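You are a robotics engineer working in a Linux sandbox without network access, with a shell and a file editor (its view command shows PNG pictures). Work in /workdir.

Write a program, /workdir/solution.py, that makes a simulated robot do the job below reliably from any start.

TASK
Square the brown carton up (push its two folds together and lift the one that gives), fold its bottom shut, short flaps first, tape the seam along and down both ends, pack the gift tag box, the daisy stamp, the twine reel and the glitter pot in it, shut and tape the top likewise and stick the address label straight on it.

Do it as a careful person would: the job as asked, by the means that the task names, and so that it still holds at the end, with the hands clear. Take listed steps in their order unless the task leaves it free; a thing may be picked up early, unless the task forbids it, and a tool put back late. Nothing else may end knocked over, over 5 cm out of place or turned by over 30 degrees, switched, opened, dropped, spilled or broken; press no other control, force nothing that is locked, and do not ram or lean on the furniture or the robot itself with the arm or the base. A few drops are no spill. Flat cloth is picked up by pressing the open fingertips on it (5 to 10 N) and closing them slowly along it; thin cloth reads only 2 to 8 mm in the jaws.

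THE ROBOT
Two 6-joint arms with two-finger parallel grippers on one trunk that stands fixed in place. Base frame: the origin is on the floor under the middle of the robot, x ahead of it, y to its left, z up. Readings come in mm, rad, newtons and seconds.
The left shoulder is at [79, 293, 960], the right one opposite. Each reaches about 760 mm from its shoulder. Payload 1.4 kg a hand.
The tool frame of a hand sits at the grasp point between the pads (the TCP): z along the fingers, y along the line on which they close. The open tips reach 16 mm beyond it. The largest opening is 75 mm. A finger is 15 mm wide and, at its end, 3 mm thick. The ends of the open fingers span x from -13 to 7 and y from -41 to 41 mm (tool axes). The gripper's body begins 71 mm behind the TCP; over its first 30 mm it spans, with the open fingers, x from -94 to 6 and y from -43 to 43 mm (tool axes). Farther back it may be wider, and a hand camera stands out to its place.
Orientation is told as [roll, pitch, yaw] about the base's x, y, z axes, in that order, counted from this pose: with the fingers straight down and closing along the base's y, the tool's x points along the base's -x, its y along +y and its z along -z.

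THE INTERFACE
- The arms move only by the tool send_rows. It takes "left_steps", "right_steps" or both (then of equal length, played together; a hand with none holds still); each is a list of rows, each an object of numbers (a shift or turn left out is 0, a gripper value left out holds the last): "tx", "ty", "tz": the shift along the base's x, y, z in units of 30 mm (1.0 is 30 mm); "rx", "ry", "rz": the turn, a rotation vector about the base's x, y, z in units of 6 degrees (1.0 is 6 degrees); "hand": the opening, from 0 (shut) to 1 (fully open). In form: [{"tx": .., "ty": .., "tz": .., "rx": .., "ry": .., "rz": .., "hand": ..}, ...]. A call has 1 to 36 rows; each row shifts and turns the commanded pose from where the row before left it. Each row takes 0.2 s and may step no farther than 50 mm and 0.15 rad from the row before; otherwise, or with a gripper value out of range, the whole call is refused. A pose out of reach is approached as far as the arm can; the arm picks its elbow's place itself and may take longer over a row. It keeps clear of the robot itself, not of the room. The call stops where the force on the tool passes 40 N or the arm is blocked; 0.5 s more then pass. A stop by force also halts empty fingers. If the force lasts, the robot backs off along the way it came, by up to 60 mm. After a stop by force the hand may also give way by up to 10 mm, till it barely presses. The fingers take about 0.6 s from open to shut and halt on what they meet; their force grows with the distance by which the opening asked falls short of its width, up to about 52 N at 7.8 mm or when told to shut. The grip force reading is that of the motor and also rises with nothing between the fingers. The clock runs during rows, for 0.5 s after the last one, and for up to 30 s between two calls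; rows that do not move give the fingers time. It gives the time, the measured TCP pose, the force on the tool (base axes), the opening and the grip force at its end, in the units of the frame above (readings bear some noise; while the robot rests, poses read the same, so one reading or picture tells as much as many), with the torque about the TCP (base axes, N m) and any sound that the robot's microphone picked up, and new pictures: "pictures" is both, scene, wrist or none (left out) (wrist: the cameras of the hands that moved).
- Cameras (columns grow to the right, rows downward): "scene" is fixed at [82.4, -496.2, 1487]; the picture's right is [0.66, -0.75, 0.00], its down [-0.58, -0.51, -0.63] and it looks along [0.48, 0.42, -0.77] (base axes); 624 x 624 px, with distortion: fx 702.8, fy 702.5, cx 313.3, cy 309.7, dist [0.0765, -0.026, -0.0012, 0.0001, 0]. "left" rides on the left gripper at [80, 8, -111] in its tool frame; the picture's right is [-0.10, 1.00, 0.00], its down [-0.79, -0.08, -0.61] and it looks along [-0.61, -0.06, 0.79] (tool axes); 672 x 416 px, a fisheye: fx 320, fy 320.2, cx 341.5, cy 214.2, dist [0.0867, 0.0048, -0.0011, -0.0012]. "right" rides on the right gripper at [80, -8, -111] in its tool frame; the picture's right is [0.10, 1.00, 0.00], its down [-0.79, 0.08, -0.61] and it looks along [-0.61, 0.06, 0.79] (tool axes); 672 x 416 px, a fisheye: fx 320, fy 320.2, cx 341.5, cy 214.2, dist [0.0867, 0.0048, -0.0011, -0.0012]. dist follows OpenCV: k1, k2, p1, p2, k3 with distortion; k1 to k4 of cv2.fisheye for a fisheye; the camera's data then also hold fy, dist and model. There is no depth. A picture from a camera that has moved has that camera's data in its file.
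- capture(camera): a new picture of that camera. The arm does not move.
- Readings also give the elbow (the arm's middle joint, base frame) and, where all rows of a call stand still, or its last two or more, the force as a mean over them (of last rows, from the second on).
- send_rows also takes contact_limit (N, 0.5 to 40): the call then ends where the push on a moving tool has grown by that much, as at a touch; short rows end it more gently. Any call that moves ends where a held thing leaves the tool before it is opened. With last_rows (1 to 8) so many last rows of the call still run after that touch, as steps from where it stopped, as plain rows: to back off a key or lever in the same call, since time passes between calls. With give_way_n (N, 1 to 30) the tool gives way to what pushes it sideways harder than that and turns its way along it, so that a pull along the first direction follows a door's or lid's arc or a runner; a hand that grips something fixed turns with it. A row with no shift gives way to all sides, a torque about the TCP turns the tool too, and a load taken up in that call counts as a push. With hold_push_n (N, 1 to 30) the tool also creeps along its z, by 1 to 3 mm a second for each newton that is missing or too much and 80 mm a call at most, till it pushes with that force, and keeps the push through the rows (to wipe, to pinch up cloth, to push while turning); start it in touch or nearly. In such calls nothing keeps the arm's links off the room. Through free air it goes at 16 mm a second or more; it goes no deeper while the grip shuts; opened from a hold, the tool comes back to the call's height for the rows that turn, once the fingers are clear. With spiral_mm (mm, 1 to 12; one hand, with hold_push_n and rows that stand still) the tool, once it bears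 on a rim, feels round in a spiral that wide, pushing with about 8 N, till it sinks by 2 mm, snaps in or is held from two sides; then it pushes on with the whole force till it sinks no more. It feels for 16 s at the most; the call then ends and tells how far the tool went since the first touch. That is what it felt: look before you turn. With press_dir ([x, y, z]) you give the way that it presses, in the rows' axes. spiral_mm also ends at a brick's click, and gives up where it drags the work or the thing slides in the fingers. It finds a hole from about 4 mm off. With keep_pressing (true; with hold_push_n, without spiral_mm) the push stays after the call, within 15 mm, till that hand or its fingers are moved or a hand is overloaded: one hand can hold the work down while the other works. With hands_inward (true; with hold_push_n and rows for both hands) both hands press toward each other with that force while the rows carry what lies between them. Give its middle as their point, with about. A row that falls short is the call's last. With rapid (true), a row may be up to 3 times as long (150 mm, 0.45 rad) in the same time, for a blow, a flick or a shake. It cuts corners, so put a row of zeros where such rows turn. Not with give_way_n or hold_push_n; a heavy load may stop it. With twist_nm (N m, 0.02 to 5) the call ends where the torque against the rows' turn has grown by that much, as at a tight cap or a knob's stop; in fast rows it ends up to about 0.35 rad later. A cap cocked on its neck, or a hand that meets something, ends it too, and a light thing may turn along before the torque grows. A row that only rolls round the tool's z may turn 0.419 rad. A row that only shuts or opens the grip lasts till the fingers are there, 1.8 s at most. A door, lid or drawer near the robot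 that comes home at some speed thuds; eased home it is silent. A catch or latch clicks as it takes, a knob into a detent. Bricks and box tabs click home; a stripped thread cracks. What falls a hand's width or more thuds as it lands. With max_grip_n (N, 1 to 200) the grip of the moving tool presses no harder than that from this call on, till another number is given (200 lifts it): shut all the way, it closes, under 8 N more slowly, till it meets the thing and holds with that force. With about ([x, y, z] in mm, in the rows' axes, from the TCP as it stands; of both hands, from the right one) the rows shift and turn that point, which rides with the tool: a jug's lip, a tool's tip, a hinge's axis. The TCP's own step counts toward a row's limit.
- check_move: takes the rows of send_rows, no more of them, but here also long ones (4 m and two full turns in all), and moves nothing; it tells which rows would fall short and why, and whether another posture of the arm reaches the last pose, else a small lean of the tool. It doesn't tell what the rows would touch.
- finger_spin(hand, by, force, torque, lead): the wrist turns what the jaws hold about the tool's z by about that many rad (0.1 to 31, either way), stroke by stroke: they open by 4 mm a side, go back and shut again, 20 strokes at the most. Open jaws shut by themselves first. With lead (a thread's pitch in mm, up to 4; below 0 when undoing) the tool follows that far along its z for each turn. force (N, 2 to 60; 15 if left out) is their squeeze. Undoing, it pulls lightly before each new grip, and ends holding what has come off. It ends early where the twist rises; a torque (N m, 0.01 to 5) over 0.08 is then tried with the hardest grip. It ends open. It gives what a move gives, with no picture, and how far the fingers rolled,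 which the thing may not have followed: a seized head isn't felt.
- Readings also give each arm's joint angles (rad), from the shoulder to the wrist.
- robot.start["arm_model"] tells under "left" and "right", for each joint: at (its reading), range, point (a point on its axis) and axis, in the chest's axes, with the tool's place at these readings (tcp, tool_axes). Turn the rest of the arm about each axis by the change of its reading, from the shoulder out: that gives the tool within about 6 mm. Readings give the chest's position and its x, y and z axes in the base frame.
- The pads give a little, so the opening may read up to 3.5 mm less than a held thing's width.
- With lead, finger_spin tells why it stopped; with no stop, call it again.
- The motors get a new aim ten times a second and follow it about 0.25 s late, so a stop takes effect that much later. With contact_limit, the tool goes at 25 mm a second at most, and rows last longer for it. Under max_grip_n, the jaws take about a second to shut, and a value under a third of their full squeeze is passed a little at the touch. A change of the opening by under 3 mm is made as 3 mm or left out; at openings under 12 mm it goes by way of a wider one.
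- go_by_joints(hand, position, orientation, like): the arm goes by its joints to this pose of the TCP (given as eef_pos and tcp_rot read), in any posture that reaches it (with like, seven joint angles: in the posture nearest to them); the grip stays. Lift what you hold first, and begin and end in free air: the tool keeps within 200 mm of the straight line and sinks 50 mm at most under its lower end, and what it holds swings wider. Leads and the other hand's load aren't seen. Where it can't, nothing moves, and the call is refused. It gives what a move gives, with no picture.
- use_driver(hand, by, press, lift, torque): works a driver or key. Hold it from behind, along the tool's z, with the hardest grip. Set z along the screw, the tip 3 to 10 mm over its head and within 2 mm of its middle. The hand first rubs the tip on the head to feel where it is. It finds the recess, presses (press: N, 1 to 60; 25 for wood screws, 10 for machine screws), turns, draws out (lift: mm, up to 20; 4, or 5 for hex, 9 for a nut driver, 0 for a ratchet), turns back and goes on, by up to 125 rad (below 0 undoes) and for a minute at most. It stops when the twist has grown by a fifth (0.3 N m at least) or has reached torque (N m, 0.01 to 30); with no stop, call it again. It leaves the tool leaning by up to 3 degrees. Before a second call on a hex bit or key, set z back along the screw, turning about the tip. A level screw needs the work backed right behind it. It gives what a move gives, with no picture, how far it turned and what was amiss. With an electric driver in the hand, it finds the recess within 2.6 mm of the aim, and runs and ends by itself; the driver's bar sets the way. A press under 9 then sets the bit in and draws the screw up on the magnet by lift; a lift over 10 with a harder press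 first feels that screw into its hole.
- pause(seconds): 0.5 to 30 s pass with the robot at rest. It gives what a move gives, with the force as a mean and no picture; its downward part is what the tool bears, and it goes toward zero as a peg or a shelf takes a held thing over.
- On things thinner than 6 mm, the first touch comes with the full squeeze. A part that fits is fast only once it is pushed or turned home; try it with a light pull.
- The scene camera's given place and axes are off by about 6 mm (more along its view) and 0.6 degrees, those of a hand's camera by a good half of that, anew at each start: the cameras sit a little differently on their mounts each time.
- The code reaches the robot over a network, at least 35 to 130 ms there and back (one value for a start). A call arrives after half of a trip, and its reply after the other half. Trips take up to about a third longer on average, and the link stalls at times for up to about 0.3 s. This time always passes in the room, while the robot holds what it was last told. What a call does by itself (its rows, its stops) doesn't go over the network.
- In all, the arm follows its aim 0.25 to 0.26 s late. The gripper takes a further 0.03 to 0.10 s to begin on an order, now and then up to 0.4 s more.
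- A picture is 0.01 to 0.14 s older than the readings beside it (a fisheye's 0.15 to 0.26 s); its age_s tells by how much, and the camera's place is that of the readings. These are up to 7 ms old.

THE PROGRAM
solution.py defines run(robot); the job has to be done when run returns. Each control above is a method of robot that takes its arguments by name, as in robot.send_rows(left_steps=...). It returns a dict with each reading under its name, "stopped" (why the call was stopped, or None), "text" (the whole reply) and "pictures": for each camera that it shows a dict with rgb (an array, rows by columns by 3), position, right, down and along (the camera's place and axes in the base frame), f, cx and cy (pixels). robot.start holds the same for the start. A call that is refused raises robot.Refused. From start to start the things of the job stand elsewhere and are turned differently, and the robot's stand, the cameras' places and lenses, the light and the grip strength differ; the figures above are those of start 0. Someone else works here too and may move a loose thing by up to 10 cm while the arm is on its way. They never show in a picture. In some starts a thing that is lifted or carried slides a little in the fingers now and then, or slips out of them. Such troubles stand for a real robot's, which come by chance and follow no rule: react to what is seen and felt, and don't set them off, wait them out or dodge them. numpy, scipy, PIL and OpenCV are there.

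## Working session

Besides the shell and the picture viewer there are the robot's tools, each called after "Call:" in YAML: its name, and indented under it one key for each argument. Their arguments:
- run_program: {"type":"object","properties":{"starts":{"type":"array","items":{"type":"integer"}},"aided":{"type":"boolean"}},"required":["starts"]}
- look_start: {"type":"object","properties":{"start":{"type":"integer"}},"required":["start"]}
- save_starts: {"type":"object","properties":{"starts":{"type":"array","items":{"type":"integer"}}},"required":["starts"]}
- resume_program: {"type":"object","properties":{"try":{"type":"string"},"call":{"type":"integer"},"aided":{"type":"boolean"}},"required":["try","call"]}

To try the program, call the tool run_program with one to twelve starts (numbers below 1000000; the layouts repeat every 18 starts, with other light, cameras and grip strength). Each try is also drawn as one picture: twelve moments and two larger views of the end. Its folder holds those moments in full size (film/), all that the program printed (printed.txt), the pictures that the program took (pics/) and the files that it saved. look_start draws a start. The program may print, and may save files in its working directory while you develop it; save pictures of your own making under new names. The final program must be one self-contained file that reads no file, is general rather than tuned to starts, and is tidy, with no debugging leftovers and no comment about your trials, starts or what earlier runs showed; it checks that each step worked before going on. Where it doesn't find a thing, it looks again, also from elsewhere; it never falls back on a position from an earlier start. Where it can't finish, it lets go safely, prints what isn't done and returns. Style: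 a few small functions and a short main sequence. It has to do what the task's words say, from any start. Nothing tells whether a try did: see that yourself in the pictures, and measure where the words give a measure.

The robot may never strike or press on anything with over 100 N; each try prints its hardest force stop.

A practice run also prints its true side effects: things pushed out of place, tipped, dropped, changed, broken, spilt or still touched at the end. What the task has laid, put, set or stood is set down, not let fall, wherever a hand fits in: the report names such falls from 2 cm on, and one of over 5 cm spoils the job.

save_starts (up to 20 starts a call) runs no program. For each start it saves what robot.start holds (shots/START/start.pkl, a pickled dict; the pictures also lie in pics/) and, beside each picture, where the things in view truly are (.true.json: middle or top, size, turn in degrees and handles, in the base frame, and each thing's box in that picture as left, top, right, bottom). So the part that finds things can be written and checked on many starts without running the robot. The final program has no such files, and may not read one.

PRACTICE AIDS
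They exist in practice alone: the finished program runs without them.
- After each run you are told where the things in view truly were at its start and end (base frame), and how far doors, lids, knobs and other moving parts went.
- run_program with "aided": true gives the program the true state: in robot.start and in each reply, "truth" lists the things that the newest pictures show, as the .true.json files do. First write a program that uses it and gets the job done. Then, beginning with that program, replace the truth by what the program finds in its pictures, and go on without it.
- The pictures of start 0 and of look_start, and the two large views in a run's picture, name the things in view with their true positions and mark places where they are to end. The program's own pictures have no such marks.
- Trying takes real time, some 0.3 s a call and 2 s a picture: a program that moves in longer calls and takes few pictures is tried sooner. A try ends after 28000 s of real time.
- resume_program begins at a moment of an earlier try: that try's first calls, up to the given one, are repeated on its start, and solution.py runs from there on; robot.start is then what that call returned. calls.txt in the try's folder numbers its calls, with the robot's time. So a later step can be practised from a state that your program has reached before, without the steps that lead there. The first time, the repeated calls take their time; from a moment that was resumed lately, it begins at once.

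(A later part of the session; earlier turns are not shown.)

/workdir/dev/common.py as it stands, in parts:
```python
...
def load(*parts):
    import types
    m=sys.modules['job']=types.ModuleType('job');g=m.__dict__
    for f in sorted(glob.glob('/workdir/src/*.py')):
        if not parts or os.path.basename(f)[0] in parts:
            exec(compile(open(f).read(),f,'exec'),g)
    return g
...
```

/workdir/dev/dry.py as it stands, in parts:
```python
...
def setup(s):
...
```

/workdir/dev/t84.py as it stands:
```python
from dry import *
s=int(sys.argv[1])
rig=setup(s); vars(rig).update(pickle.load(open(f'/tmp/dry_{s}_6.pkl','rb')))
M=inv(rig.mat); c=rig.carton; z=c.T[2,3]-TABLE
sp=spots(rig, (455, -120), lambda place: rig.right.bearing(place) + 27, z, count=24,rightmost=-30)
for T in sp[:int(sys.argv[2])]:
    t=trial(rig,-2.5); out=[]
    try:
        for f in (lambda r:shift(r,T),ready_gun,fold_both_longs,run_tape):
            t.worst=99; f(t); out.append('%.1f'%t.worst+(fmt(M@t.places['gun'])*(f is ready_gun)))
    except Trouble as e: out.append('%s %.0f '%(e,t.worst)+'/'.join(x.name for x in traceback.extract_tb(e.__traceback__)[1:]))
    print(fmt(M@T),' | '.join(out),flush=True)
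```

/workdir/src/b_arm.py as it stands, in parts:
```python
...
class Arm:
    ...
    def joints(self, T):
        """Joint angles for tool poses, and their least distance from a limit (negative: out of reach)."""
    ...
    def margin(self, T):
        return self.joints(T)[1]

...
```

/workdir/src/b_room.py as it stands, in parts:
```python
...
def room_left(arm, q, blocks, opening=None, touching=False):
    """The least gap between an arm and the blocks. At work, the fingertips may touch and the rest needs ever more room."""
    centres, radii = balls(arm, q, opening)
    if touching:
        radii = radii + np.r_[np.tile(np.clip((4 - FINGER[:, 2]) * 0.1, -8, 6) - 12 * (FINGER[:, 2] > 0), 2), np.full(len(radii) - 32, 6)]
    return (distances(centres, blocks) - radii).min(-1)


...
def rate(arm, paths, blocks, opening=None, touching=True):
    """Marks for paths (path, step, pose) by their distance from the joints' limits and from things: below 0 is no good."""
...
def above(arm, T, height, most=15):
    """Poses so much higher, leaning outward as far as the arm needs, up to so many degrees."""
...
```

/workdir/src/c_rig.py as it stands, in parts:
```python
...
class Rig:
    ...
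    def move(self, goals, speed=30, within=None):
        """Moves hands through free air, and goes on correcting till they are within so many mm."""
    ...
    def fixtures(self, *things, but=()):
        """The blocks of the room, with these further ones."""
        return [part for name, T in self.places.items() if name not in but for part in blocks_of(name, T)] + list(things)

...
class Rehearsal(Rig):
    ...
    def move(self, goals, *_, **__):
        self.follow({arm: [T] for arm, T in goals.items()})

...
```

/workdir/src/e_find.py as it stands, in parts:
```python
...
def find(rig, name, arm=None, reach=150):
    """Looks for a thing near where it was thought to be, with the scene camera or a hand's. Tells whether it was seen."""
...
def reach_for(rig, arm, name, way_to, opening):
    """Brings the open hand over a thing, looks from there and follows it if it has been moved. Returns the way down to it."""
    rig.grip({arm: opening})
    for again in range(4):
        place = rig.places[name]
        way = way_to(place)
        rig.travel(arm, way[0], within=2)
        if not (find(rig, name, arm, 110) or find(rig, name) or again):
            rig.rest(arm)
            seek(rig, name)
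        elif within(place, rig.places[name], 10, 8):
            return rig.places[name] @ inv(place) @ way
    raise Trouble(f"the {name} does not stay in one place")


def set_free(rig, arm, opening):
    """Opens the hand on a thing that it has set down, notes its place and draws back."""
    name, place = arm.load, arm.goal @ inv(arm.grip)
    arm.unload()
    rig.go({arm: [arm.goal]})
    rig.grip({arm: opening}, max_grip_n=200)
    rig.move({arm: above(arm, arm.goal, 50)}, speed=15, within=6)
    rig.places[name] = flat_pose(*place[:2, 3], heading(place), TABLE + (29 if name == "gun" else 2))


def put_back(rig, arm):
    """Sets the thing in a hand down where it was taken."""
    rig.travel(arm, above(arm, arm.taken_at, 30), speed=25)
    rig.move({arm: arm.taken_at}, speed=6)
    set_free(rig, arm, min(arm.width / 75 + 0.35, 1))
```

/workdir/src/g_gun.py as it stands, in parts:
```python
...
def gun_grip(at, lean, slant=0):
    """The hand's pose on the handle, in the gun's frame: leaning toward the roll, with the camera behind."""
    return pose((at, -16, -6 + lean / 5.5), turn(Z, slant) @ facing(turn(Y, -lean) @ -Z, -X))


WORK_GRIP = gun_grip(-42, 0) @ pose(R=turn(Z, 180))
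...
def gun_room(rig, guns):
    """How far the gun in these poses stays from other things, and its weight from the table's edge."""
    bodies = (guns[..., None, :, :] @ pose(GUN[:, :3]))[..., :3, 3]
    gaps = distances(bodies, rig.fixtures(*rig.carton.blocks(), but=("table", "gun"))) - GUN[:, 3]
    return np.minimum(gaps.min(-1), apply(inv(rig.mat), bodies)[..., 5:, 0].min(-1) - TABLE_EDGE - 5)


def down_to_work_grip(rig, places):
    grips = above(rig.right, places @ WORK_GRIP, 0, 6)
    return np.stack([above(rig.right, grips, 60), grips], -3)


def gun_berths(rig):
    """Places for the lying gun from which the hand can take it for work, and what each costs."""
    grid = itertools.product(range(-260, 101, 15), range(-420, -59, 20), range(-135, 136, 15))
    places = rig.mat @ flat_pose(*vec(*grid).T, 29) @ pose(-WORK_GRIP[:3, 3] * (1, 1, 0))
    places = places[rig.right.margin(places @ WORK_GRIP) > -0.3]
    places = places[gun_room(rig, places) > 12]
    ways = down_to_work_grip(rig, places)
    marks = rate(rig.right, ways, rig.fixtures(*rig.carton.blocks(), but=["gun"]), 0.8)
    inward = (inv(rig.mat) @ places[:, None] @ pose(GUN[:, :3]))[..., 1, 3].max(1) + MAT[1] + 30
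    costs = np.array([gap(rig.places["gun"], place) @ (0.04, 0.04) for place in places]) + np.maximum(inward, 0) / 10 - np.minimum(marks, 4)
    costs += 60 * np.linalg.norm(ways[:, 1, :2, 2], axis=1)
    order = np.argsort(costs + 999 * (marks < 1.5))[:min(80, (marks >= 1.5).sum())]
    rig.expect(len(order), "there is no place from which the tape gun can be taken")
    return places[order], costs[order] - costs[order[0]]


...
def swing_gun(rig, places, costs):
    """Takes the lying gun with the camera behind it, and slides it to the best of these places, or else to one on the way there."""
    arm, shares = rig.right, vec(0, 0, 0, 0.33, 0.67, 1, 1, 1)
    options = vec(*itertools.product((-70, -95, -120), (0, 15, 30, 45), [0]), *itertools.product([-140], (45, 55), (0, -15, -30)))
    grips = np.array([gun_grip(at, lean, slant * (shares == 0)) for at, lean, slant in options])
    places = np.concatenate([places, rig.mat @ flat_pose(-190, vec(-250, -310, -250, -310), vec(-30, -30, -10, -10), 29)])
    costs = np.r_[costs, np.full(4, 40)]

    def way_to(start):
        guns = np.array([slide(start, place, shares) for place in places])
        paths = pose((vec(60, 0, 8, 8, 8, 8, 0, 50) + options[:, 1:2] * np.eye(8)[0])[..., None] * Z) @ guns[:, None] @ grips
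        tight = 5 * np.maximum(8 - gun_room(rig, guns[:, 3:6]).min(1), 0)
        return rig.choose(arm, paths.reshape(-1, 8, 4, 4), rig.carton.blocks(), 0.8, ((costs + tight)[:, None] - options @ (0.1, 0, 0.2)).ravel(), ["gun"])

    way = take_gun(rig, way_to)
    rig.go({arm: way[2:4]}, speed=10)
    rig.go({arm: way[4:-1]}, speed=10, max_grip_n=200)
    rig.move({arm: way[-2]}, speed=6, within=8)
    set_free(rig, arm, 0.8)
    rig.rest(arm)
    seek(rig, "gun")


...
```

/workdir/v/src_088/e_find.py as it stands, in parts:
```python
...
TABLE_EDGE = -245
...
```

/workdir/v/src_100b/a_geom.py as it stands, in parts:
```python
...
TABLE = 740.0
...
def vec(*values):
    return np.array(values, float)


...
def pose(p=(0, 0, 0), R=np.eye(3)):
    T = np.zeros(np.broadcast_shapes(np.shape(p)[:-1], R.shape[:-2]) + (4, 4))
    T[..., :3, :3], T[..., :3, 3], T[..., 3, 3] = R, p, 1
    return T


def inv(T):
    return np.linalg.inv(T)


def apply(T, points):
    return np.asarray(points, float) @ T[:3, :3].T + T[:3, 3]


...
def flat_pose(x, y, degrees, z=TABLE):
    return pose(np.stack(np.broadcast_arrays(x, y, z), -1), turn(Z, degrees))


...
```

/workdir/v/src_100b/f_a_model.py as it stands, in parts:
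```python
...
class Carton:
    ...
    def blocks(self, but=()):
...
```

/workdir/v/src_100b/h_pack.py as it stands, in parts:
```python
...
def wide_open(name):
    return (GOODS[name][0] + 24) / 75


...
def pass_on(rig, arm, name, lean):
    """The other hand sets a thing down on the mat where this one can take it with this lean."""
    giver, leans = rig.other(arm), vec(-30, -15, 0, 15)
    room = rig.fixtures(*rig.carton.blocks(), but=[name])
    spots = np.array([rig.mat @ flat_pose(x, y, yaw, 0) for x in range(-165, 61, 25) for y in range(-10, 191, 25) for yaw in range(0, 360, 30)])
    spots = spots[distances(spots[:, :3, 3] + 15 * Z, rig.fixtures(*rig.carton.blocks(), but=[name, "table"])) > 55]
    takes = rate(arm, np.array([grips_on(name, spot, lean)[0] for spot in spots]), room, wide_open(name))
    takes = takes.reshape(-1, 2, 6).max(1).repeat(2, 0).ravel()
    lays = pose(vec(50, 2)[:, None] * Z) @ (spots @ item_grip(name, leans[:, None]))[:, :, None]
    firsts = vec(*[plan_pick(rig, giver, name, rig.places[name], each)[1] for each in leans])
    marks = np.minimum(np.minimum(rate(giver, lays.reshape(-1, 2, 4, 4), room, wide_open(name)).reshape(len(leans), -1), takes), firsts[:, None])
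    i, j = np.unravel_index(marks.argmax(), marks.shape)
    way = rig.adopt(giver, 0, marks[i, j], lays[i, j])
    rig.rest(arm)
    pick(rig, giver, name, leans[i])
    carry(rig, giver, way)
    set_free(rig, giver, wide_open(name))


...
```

```bash
cd /workdir/dev; cat > t85.py <<'E'
from dry import *
for s in (5,13):
    rig=setup(s); M=inv(rig.mat); a=rig.right; G=rig.places['gun']
    for at,lean,slant in ((-120,45,0),(-140,45,0),(-140,45,-15),(-140,45,-30),(-140,55,0),(-140,55,-15),(-140,55,-30),(-140,65,-15),(-140,65,-30)):
        T=G@gun_grip(at,lean,slant); o=[]
        for P in (T,pose(60*Z)@T,pose(115*Z)@T,pose(30*Z)@T@pose(-70*Z)):
            q,m=a.joints(P); o.append('%.2f'%m)
        print(s,at,lean,slant,o,np.degrees(a.joints(T)[0]).round(),np.degrees(a.joints(pose(115*Z)@T)[0]).round(),'room %.0f'%room_left(a,a.joints(T)[0],rig.fixtures(but=['gun']),0.8,True))
rig=setup(5); vars(rig).update(pickle.load(open(f'/tmp/dry_5_6.pkl','rb'))); M=inv(rig.mat)
rig.carton.T=rig.mat@flat_pose(-130,40,17,127)
for x,y,h in ((-260,-300,30),(-260,-280,45),(-245,-280,45),(-245,-260,45),(-230,-240,45),(-260,-320,30)):
    P=rig.mat@flat_pose(x,y,h,29)@pose(-WORK_GRIP[:3,3]*(1,1,0)); w=down_to_work_grip(rig,P[None])
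    print(x,y,h,'m0 %.2f'%rig.right.margin(P@WORK_GRIP),rig.right.margin(w)[0].round(2),np.degrees(rig.right.joints(w[0])[0]).round(),'gunroom %.0f'%gun_room(rig,P[None])[0],rate(rig.right,w,rig.fixtures(*rig.carton.blocks(),but=['gun']),0.8))
E
OMP_NUM_THREADS=1 python3 t85.py
```

```text
5 -120 45 0 ['-0.52', '-0.57', '-0.67', '-0.24'] [ 10.  88. -76.  40.  26. -29.] [ 10.  77. -76.  51.  26. -29.] room 11
5 -140 45 0 ['-0.37', '-0.42', '-0.53', '-0.10'] [  9.  88. -76.  40.  26. -30.] [  9.  76. -76.  52.  26. -30.] room 11
5 -140 45 -15 ['-0.21', '-0.25', '-0.36', '0.16'] [ 10.  88. -76.  35.  15. -16.] [ 10.  76. -76.  47.  15. -16.] room 11
5 -140 45 -30 ['-0.13', '-0.18', '-0.28', '0.27'] [ 12.  89. -76.  33.   4.  -4.] [ 12.  76. -76.  45.   4.  -4.] room 11
5 -140 55 0 ['-0.09', '-0.12', '-0.20', '0.27'] [  7.  91. -76.  28.  32. -26.] [  7.  78. -76.  41.  32. -26.] room 8
5 -140 55 -15 ['0.11', '0.08', '0.00', '0.59'] [  9.  79. -51.   9.  19. -14.] [  9.  73. -66.  30.  19. -14.] room 23
5 -140 55 -30 ['0.19', '0.17', '0.09', '0.73'] [ 12.  75. -43.   3.   4.  -3.] [ 12.  67. -52.  21.   4.  -3.] room 27
5 -140 65 -15 ['0.35', '0.37', '0.32', '0.94'] [  9.  74. -32. -14.  22. -11.] [  9.  61. -35.   1.  22. -11.] room 29
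5 -140 65 -30 ['0.45', '0.47', '0.42', '1.08'] [ 12.  71. -27. -19.   5.  -2.] [ 12.  58. -29.  -4.   5.  -2.] room 28
13 -120 45 0 ['-0.70', '-0.75', '-0.85', '-0.42'] [ 11.  88. -76.  40.  26. -29.] [ 11.  77. -76.  51.  26. -29.] room 11
13 -140 45 0 ['-0.55', '-0.60', '-0.70', '-0.28'] [ 10.  88. -76.  40.  26. -30.] [ 10.  77. -76.  52.  26. -30.] room 11
13 -140 45 -15 ['-0.39', '-0.44', '-0.53', '-0.02'] [ 12.  89. -76.  35.  15. -16.] [ 12.  77. -76.  47.  15. -16.] room 11
13 -140 45 -30 ['-0.31', '-0.36', '-0.46', '0.10'] [ 14.  89. -76.  33.   4.  -4.] [ 14.  77. -76.  44.   4.  -4.] room 11
13 -140 55 0 ['-0.27', '-0.30', '-0.38', '0.10'] [  8.  91. -76.  28.  32. -26.] [  8.  79. -76.  40.  32. -26.] room 8
13 -140 55 -15 ['-0.07', '-0.10', '-0.18', '0.41'] [ 11.  91. -76.  22.  19. -14.] [ 11.  79. -76.  35.  19. -14.] room 4
13 -140 55 -30 ['0.01', '-0.01', '-0.09', '0.55'] [ 13.  85. -63.  13.   4.  -3.] [ 13.  79. -76.  33.   4.  -3.] room 4
13 -140 65 -15 ['0.17', '0.19', '0.14', '0.76'] [ 10.  79. -45.  -8.  22. -11.] [ 10.  68. -48.   7.  22. -11.] room -20
13 -140 65 -30 ['0.27', '0.29', '0.24', '0.92'] [ 13.  76. -38. -14.   5.  -2.] [ 13.  64. -40.   1.   5.  -2.] room -20
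-260 -300 30 m0 -0.20 [0.05 0.05] [[ 10.  57. -30.  47.   1. 115.]
 [ 10.  76. -57.  65.   0. 115.]] gunroom 7 [0.46]
-260 -280 45 m0 -0.20 [0.18 0.05] [[ 11.  63. -44.  60.   1. 102.]
 [ 11.  76. -57.  65.   0. 102.]] gunroom -10 [0.78]
-245 -280 45 m0 -0.32 [ 0.27 -0.07] [[ 12.  61. -38.  51.   1. 102.]
 [ 12.  86. -76.  75.   0. 102.]] gunroom 5 [-56.69]
-245 -260 45 m0 -0.22 [0.16 0.03] [[ 14.  64. -46.  61.   1. 104.]
 [ 14.  77. -60.  66.   0. 104.]] gunroom 5 [-0.43]
-230 -240 45 m0 -0.25 [0.13 0.  ] [[ 16.  66. -49.  62.   1. 107.]
 [ 17.  80. -66.  70.   0. 107.]] gunroom 20 [-52.36]
-260 -320 30 m0 -0.32 [ 0.08 -0.06] [[  8.  61. -37.  51.   1. 114.]
 [  8.  86. -76.  75.   0. 114.]] gunroom 7 [-56.24]
```

```bash
cd /workdir/dev; cat > t86.py <<'E'
from dry import *
rig=setup(5); vars(rig).update(pickle.load(open(f'/tmp/dry_5_6.pkl','rb'))); M=inv(rig.mat)
rig.carton.T=rig.mat@flat_pose(-130,40,17,127)
for x,y,h in ((-230,-220,-90),(-225,-200,-85),(-215,-220,-90),(-215,-180,-90),(-215,-160,-90),(-230,-180,-82),(-235,-200,-85),(-215,-140,-90)):
    P=rig.mat@flat_pose(x,y,h,29)@pose(-WORK_GRIP[:3,3]*(1,1,0)); w=down_to_work_grip(rig,P[None])
    print(x,y,h,'m0 %.2f'%rig.right.margin(P@WORK_GRIP),rig.right.margin(w)[0].round(2),np.degrees(rig.right.joints(w[0,1])[0]).round(),'gunroom %.0f'%gun_room(rig,P[None])[0],rate(rig.right,w,rig.fixtures(*rig.carton.blocks(),but=['gun']),0.8),room_left(rig.right,rig.right.joints(w[0])[0],rig.carton.blocks(),0.8,True))
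E
OMP_NUM_THREADS=1 python3 t86.py; grep -n "torque" ../runs/100_start3/calls.txt | head -3; head -c 600 ../runs/100_start3/calls.txt; cat ../shots/5/pics/000_scene.true.json | head -c 1500
```

```text
-230 -220 -90 m0 -0.17 [0.18 0.09] [  27.   74.  -53.   63.   -0. -108.] gunroom -22 [2.17] [34.71 34.52]
-225 -200 -85 m0 -0.12 [0.13 0.13] [  29.   72.  -48.   61.   -0. -111.] gunroom -1 [3.29] [17.32 15.25]
-215 -220 -90 m0 -0.31 [ 0.19 -0.06] [  28.   86.  -76.   75.   -0. -107.] gunroom -7 [-55.83] [29.2  30.48]
-215 -180 -90 m0 -0.20 [0.18 0.05] [  32.   76.  -58.   65.   -0. -103.] gunroom -7 [-7.69] [-5.99 -7.69]
-215 -160 -90 m0 -0.16 [0.22 0.09] [  34.   74.  -52.   63.   -0. -101.] gunroom -7 [-17.71] [-13.   -17.71]
-230 -180 -82 m0 0.00 [0.11 0.11] [  31.   67.  -39.   56.   -0. -112.] gunroom 4 [2.64] [20.54 11.78]
-235 -200 -85 m0 -0.02 [0.12 0.12] [  29.   71.  -47.   62.   -0. -111.] gunroom -11 [3.35] [23.82 21.16]
-215 -140 -90 m0 -0.12 [0.25 0.13] [ 36.  72. -49.  61.  -0. -99.] gunroom -7 [-29.53] [-21.65 -29.53]
1 1.6 s send_rows
2 1.7 s capture
3 3.1 s pause
4 3.2 s capture
5 5.8 s send_rows
6 6.8 s pause
7 7.0 s capture
8 9.6 s send_rows
9 10.7 s pause
10 10.8 s capture
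11 13.0 s send_rows
12 14.1 s pause
13 14.2 s capture
14 16.6 s send_rows
15 17.7 s pause
16 17.8 s capture
17 20.2 s send_rows
18 21.3 s pause
19 21.6 s capture
20 23.6 s send_rows
21 24.7 s pause
22 24.8 s capture
23 27.2 s send_rows
24 28.3 s pause
25 28.4 s capture
26 30.8 s send_rows
27 31.9 s pause
28 32.0 s capture
29 38.6 s send_rows
30 39.8 s pause
31 39.8 s capture
32 42.1 s send_rows
33 43.2 s pause
34 43.3 s capture
35 45{"time_s": 0.0, "things": [{"name": "brown carton", "centre": [495.0, 227.0, 742.0], "size": [210.0, 101.0, 4.0], "yaw": -59.0, "tilt": 0, "foot_top_z": [740.0, 743.0]}, {"name": "gift tag box", "centre": [295.0, 446.0, 758.0], "size": [70.0, 45.0, 28.0], "yaw": -56.0, "tilt": 0, "foot_top_z": [744.0, 772.0], "box": [247, 207, 271, 239]}, {"name": "brown carton inside", "top": [456.0, 204.0, 818.0], "size": [198.0, 138.0], "yaw": -59.0}, {"name": "daisy stamp", "centre": [270.0, 335.0, 756.0], "size": [50.0, 36.0, 25.0], "yaw": -56.0, "tilt": 0, "foot_top_z": [744.0, 769.0], "box": [209, 237, 229, 262]}, {"name": "twine reel", "centre": [222.0, 404.0, 761.0], "size": [44.0, 44.0, 34.0], "yaw": -56.0, "tilt": 0, "foot_top_z": [744.0, 778.0], "box": [206, 209, 229, 235]}, {"name": "glitter pot", "centre": [344.0, 376.0, 761.0], "size": [40.0, 40.0, 34.0], "yaw": -56.0, "tilt": 0, "foot_top_z": [744.0, 778.0], "box": [251, 235, 271, 259]}, {"name": "address label", "centre": [430.0, 505.0, 815.0], "size": [76.0, 114.0, 0.0], "yaw": -49.0, "tilt": 0, "foot_top_z": [814.0, 816.0], "box": [297, 188, 361, 218]}, {"name": "picking tray", "centre": [281.0, 393.0, 746.0], "size": [180.0, 180.0, 12.0], "yaw": -56.0, "tilt": 0, "foot_top_z": [740.0, 752.0], "box": [195, 207, 286, 273]}, {"name": "brown carton left bottom flap", "centre": [406.0, 209.0, 748.0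], "handles": [[393.0, 173.0, 749.0]], "moves": "turns", "axis": [0.51, -0.86, 0.03], "pivot": [439.0, 229.0, 748.0], "now": 0.0, "s
```

```bash
cd /workdir; cat > /tmp/e6.py <<'E'
import sys; sys.path.insert(0,'/workdir/dev'); from ed import *
f='g_gun.py'
sub(f,'''    return np.minimum(gaps.min(-1), apply(inv(rig.mat), bodies)[..., 5:, 0].min(-1) - TABLE_EDGE - 5)''',
'''    return np.minimum(gaps.min(-1), (inv(rig.mat) @ guns[..., None, :, :] @ pose(vec(0, 50)[:, None] * X))[..., 0, 3].min(-1) - TABLE_EDGE - 18)''')
sub(f,'range(-260, 101, 15), range(-420, -59, 20), range(-135, 136, 15))','range(-245, 101, 15), range(-420, -59, 20), range(-132, 133, 12))')
sub(f,'''    options = vec(*itertools.product((-70, -95, -120), (0, 15, 30, 45), [0]), *itertools.product([-140], (45, 55), (0, -15, -30)))
    grips = np.array([gun_grip(at, lean, slant * (shares == 0)) for at, lean, slant in options])
''','''    options = vec(*itertools.product((-70, -95, -120), (0, 15, 30, 45), [0]), *itertools.product((-138, -149), (45, 55), (0, -18, -36)))
    grips = np.array([gun_grip(at, lean, slant * (shares == 0)) @ pose(-(10 + lean) * vec(1, 0, 0, 0, 0, 0, 0, 0.7)[:, None] * Z) for at, lean, slant in options])
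''')
sub(f,'''pose((vec(60, 0, 8, 8, 8, 8, 0, 50) + options[:, 1:2] * np.eye(8)[0])[..., None] * Z)''','''pose(vec(45, 0, 8, 8, 8, 8, 0, 40)[:, None] * Z)''')
sub(f,'''    set_free(rig, arm, 0.8)
''','''    set_free(rig, arm, 0.8, way[-1])
''')
f='e_find.py'
sub(f,'def set_free(rig, arm, opening):','def set_free(rig, arm, opening, away):')
sub(f,'rig.move({arm: above(arm, arm.goal, 50)}, speed=15, within=6)','rig.move({arm: away}, speed=15, within=6)')
sub(f,'set_free(rig, arm, min(arm.width / 75 + 0.35, 1))','set_free(rig, arm, min(arm.width / 75 + 0.35, 1), above(arm, arm.taken_at, 50))')
sub('h_pack.py','set_free(rig, giver, wide_open(name))','set_free(rig, giver, wide_open(name), way[0])')
sub(f,'''        if not (find(rig, name, arm, 110) or find(rig, name) or again):''','''        high = apply(way[0], (80, 0, -111))[2] > TABLE + 120
        if not (high and find(rig, name, arm, 110) or find(rig, name) or again):''')
E
python3 /tmp/e6.py; cd dev; time OMP_NUM_THREADS=1 python3 t84.py 5 10 & OMP_NUM_THREADS=1 python3 t84.py 13 8 > /tmp/o13; wait; cat /tmp/o13
```

```text
(-160,-30,25) 4.4 | there is no place from which the tape gun can be taken 99 ready_gun/gun_berths/expect
(-160,10,29) 4.3 | there is no place from which the tape gun can be taken 99 ready_gun/gun_berths/expect
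(-120,-30,25) 3.3 | there is no place from which the tape gun can be taken 99 ready_gun/gun_berths/expect
(-160,-30,37) 3.3 | there is no place from which the tape gun can be taken 99 ready_gun/gun_berths/expect
(-160,-30,13) 3.3 | there is no place from which the tape gun can be taken 99 ready_gun/gun_berths/expect
(-170,50,33) 4.8 | 1.5(-210,-260,-84) | the left hand cannot get at its work -8 fold_both_longs/bend/either/adopt/adopt/adopt
(-120,10,29) 3.3 | 1.5(-210,-260,-84) | the left hand cannot get at its work -13 fold_both_longs/press_long/sweep/adopt/adopt/adopt
(-160,10,41) 3.3 | 5.3(-190,-250,-30) | 1.9 | the right hand cannot get at its work -111 run_tape/lift_gun/take_gun/reach_for/<lambda>/adopt/adopt/adopt
(-160,10,17) 7.7 | there is no place from which the tape gun can be taken 99 ready_gun/gun_berths/expect
(-80,-30,25) 3.3 | 1.6(-210,-260,-84) | the left hand cannot get at its work -60 fold_both_longs/press_long/sweep/adopt/adopt/adopt
(-160,-30,25) 9.3 | 0.4(-205,-262,36) | -0.9 | 3.4
(-120,-30,25) 9.2 | 0.4(-205,-262,36) | 3.3 | 1.4
(-160,10,29) 9.3 | 1.6(-205,-242,36) | the left hand cannot get at its work -8 fold_both_longs/bend/either/adopt/adopt/adopt
(-160,-30,13) 9.7 | 0.4(-205,-262,36) | the left hand cannot get at its work -53 fold_both_longs/press_long/sweep/adopt/adopt/adopt
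(-160,-30,37) 7.5 | 0.4(-205,-262,36) | -0.9 | 3.5
(-120,10,29) 9.2 | 1.6(-205,-242,36) | -0.9 | 3.0
(-170,50,33) 9.3 | 1.6(-205,-242,36) | the left hand cannot get at its work -19 fold_both_longs/bend/either/adopt/adopt/adopt
(-80,-30,25) 9.1 | 0.4(-205,-262,36) | the left hand cannot get at its work -9 fold_both_longs/press_long/sweep/adopt/adopt/adopt
real	0m13.420s
user	0m13.148s
sys	0m0.132s
```

```bash
cd /workdir; wc -l src/*.py; ls runs | tail -5; cat build.sh; cat dev/harness.py
```

```text
   151 src/a_geom.py
   163 src/b_arm.py
   195 src/b_room.py
   226 src/c_rig.py
   158 src/d_mat.py
    77 src/e_cal.py
   147 src/e_find.py
    54 src/f_a_model.py
   157 src/f_b_see.py
   316 src/f_c_fold.py
   184 src/g_gun.py
    94 src/h_pack.py
    63 src/i_label.py
   269 src/y_job.py
    11 src/z_run.py
  2265 total
100_start3
100_start4
100_start7
100_start8
100_start9
#!/bin/bash
# usage: build.sh experiment [checkpoint file]
cd /workdir; cat src/[a-y]*.py dev/harness.py $1 > solution.py
if [ -n "$2" ]; then echo "CK = '$(base64 -w0 $2)'" >> solution.py; grep "CHECKPOINT $(basename $2 .pkl | cut -c4-) " $(dirname $2)/log.txt; else echo "CK = ''" >> solution.py; fi
python3 -m py_compile solution.py


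# ---- development harness
import pickle, json, os, time, traceback, sys, types, base64
np.set_printoptions(precision=1, suppress=True, linewidth=200)
MOD = sys.modules['job'] = types.ModuleType('job')
for _n, _c in list(globals().items()):
    if isinstance(_c, type) and _c.__module__ == __name__:
        _c.__module__ = 'job'; setattr(MOD, _n, _c)
class Counted:
    def __init__(self, robot, n=0):
        self._r, self.n, self.start, self.Refused, self.last, self.t = robot, n, robot.start, robot.Refused, robot.start, 0
    def __getattr__(self, name):
        f = getattr(self._r, name)
        def g(**kw):
            self.n += 1
            r = f(**kw)
            self.last = r; self.t = r.get('t', self.t)
            with open('trace.txt', 'a') as o:
                o.write(f"{self.n} t={self.t} {name} {[(k, len(v) if 'steps' in k else v) for k, v in kw.items()]} {where()} stopped={r.get('stopped')} " + ' '.join(f"{s[0].upper()} {r.get(s+'_eef_pos')} F{r.get(s+'_wrist_force')} w{r.get(s+'_gripper_width')}" for s in ('left', 'right') if s+'_steps' in kw) + ' ' + ' | '.join(l for l in r['text'].split('\n') if not any(l.startswith(w) for w in ('t:', 'left_', 'right_', 'chest', 'left joints allow', 'right joints allow', 'taken'))) + '\n')
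            if 'truth' in r:
                with open('truth.pkl', 'ab') as o: pickle.dump((self.n, self.t, r['truth']), o)
            return r
        return g
def where():
    f, names = sys._getframe(2), []
    while f and f.f_code.co_name not in ('persist', 'run'):
        if f.f_code.co_name not in ('play', 'follow', 'go', 'g', 'note', '<lambda>', '<dictcomp>', '<listcomp>', 'adopt', 'choose', 'either'): names.append(f.f_code.co_name)
        f = f.f_back
    return '/'.join(names[::-1])
ROBOT, DEPTH, T0 = [None], [0], time.time()
def note(*a):
    if DEPTH[0] and a[0] != 'rehearsed': return
    if a and isinstance(a[0], str) and a[0] in ('plan', 'STOPPED'): a = (*a, where())
    with open('log.txt', 'a') as o:
        print(f'[{ROBOT[0].n}]', *a, file=o)
_rehearsed = rehearsed
def rehearsed(*a, **k):
    DEPTH[0] += 1
    try: return _rehearsed(*a, **k)
    finally: DEPTH[0] -= 1
def real(f):
    def g(rig, *a, **k):
        if rig.robot is not None:
            try: return f(rig, *a, **k)
            except Exception: note('HOOK FAILED', traceback.format_exc())
    return g
_take = Rig.take
def take(rig, reply):
    _take(rig, reply)
    try:
        for a in rig.arms:
            t = a.load and {t['name']: t for t in reply.get('truth', [])}.get(TRUE.get(a.load, a.load))
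            if t:
                with open('held.pkl', 'ab') as o: pickle.dump((rig.robot.n, a.load, a.now(), a.grip, a.width, t), o)
    except Exception: pass
Rig.take = take
def checkpoint(rig, name):
    r, rig.robot = rig.robot, None
    reply, rig.reply = rig.reply, None
    pickle.dump((r.n, rig), open(f'ck_{name}.pkl', 'wb'))
    rig.robot, rig.reply = r, reply
    note('CHECKPOINT', name, 't', r.t, 'real %.0f cpu %.0f' % (time.time() - T0, time.process_time()))
def begin(robot):
    if not CK:
        ROBOT[0] = Counted(robot)
        return Rig(ROBOT[0])
    n, rig = pickle.loads(base64.b64decode(CK))
    rig.robot = ROBOT[0] = Counted(robot, n)
    fresh = Rig(ROBOT[0])
    for k, v in vars(fresh).items(): vars(rig).setdefault(k, v)
    for a in rig.arms:
        for k, v in vars(fresh.left).items(): vars(a).setdefault(k, v)
    rig.take(rig.robot.pause(seconds=0.5))
    return rig
def things(rig):
    return {t['name'].replace('brown carton ', ''): t for t in rig.robot.last.get('truth', [])}
def angles_of(T):
    return ' '.join(f"{''.join(w[0] for w in n.split()[:2])}{t['now']:.0f}" for n, t in sorted(T.items(), key=lambda i: i[0].split()[1:]) if 'now' in t and abs(t['now']) > 2 and n not in ('right wall', 'back wall'))
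def keep(rig, view, name, **more):
    d = dict(vars(view)); d['rgb'] = cv2.imencode('.png', view.rgb[..., ::-1])[1]; d['clear'] = cv2.imencode('.png', np.uint8(view.clear * 255))[1]
    pickle.dump(dict(view=d, truth=things(rig), carton=rig.carton, places=rig.places, arms={a.side: (a.now(), a.q, a.width) for a in rig.arms}, **more), open(f'v_{rig.robot.n:04d}_{name}.pkl', 'wb'))
@real
def snap(rig, name, arm=None):
    if SNAPS or name == 'trouble':
        keep(rig, rig.look(arm), name)
    brief(rig, name)
@real
def brief(rig, *more):
    T = things(rig); c = T.get('brown carton')
    note('   ', *([vec(*c['centre']), c['yaw'], c['tilt']] if c else []), angles_of(T), *more)
@real
def gunlog(rig):
    R = rig.right; G = inv(rig.carton.T) @ R.now() @ inv(R.grip)
    brief(rig, 'roller', apply(G, ROLLER), 'th %.0f' % (np.degrees(np.arctan2(G[2, 0], G[1, 0])) % 360), 'F', R.force, rig.sounds[-60:].replace('heard:', ''))
TRUE = {'gun': 'blue tape gun', 'feeder': 'address label', 'label': 'address label', 'tray': 'picking tray'}
@real
def noted(rig, name, view, place, score):
    t = things(rig).get(TRUE.get(name, name))
    keep(rig, view, 'find_' + name.split()[-1], thing=name, place=place, score=score)
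    note('find', name, 'hand' if view.fisheye else 'scene', 'score %.2f' % score, 'moved', gap(rig.places[name], place), *(['err', place[:2, 3] - t['centre'][:2], '%.1f' % wrap(heading(place) - t['yaw'], 90)] if t else []))
@real
def located(rig, view, seen):
    T = things(rig); c = T.get('brown carton')
    keep(rig, view, 'carton', seen=seen)
    errs = []
    if c:
        errs = ['err', min([seen.wall('long', s)[:3, 3] - c['centre'] for s in (1, -1)], key=np.linalg.norm), '%.1f' % wrap(np.degrees(np.arctan2(seen.T[1, 1], seen.T[0, 1])) - c['yaw'], 180), 'tilt', c['tilt']]
    note('located', seen.T[:3, 3], 'shear %.1f' % seen.shear, 'moved', gap(rig.carton.T, seen.T), *errs, 'flaps', vec(*[seen.folds[k, s, 1] for k, s in PANELS]), angles_of(T))
@real
def troubled(rig, trouble):
    note('TROUBLE', trouble, '/'.join(f.name for f in traceback.extract_tb(trouble.__traceback__)))
    snap(rig, 'trouble')
    rig.troubles = vars(rig).get('troubles', 0) + 1
    if rig.troubles > MOST_TROUBLES: raise SystemExit
def drive(robot):
    rig = begin(robot)
    try:
        for k, (words, step) in enumerate(STEPS):
            if vars(rig).get('stage', 0) <= k <= STOP:
                rig.stage = k
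                checkpoint(rig, str(k)); note('=====', words)
                if not persist(rig, step):
                    note('GAVE UP', words); print('GAVE UP', k, words); return
                rig.stage = k + 1
        checkpoint(rig, str(rig.stage)); note('ALL DONE'); print('done up to', rig.stage)
    except SystemExit: print('exit at', rig.stage)
    except Exception:
        note('CRASH', traceback.format_exc()); print('CRASH', rig.stage, traceback.format_exc()[-300:])
run, STOP, SNAPS, MOST_TROUBLES = drive, 99, True, 4
```

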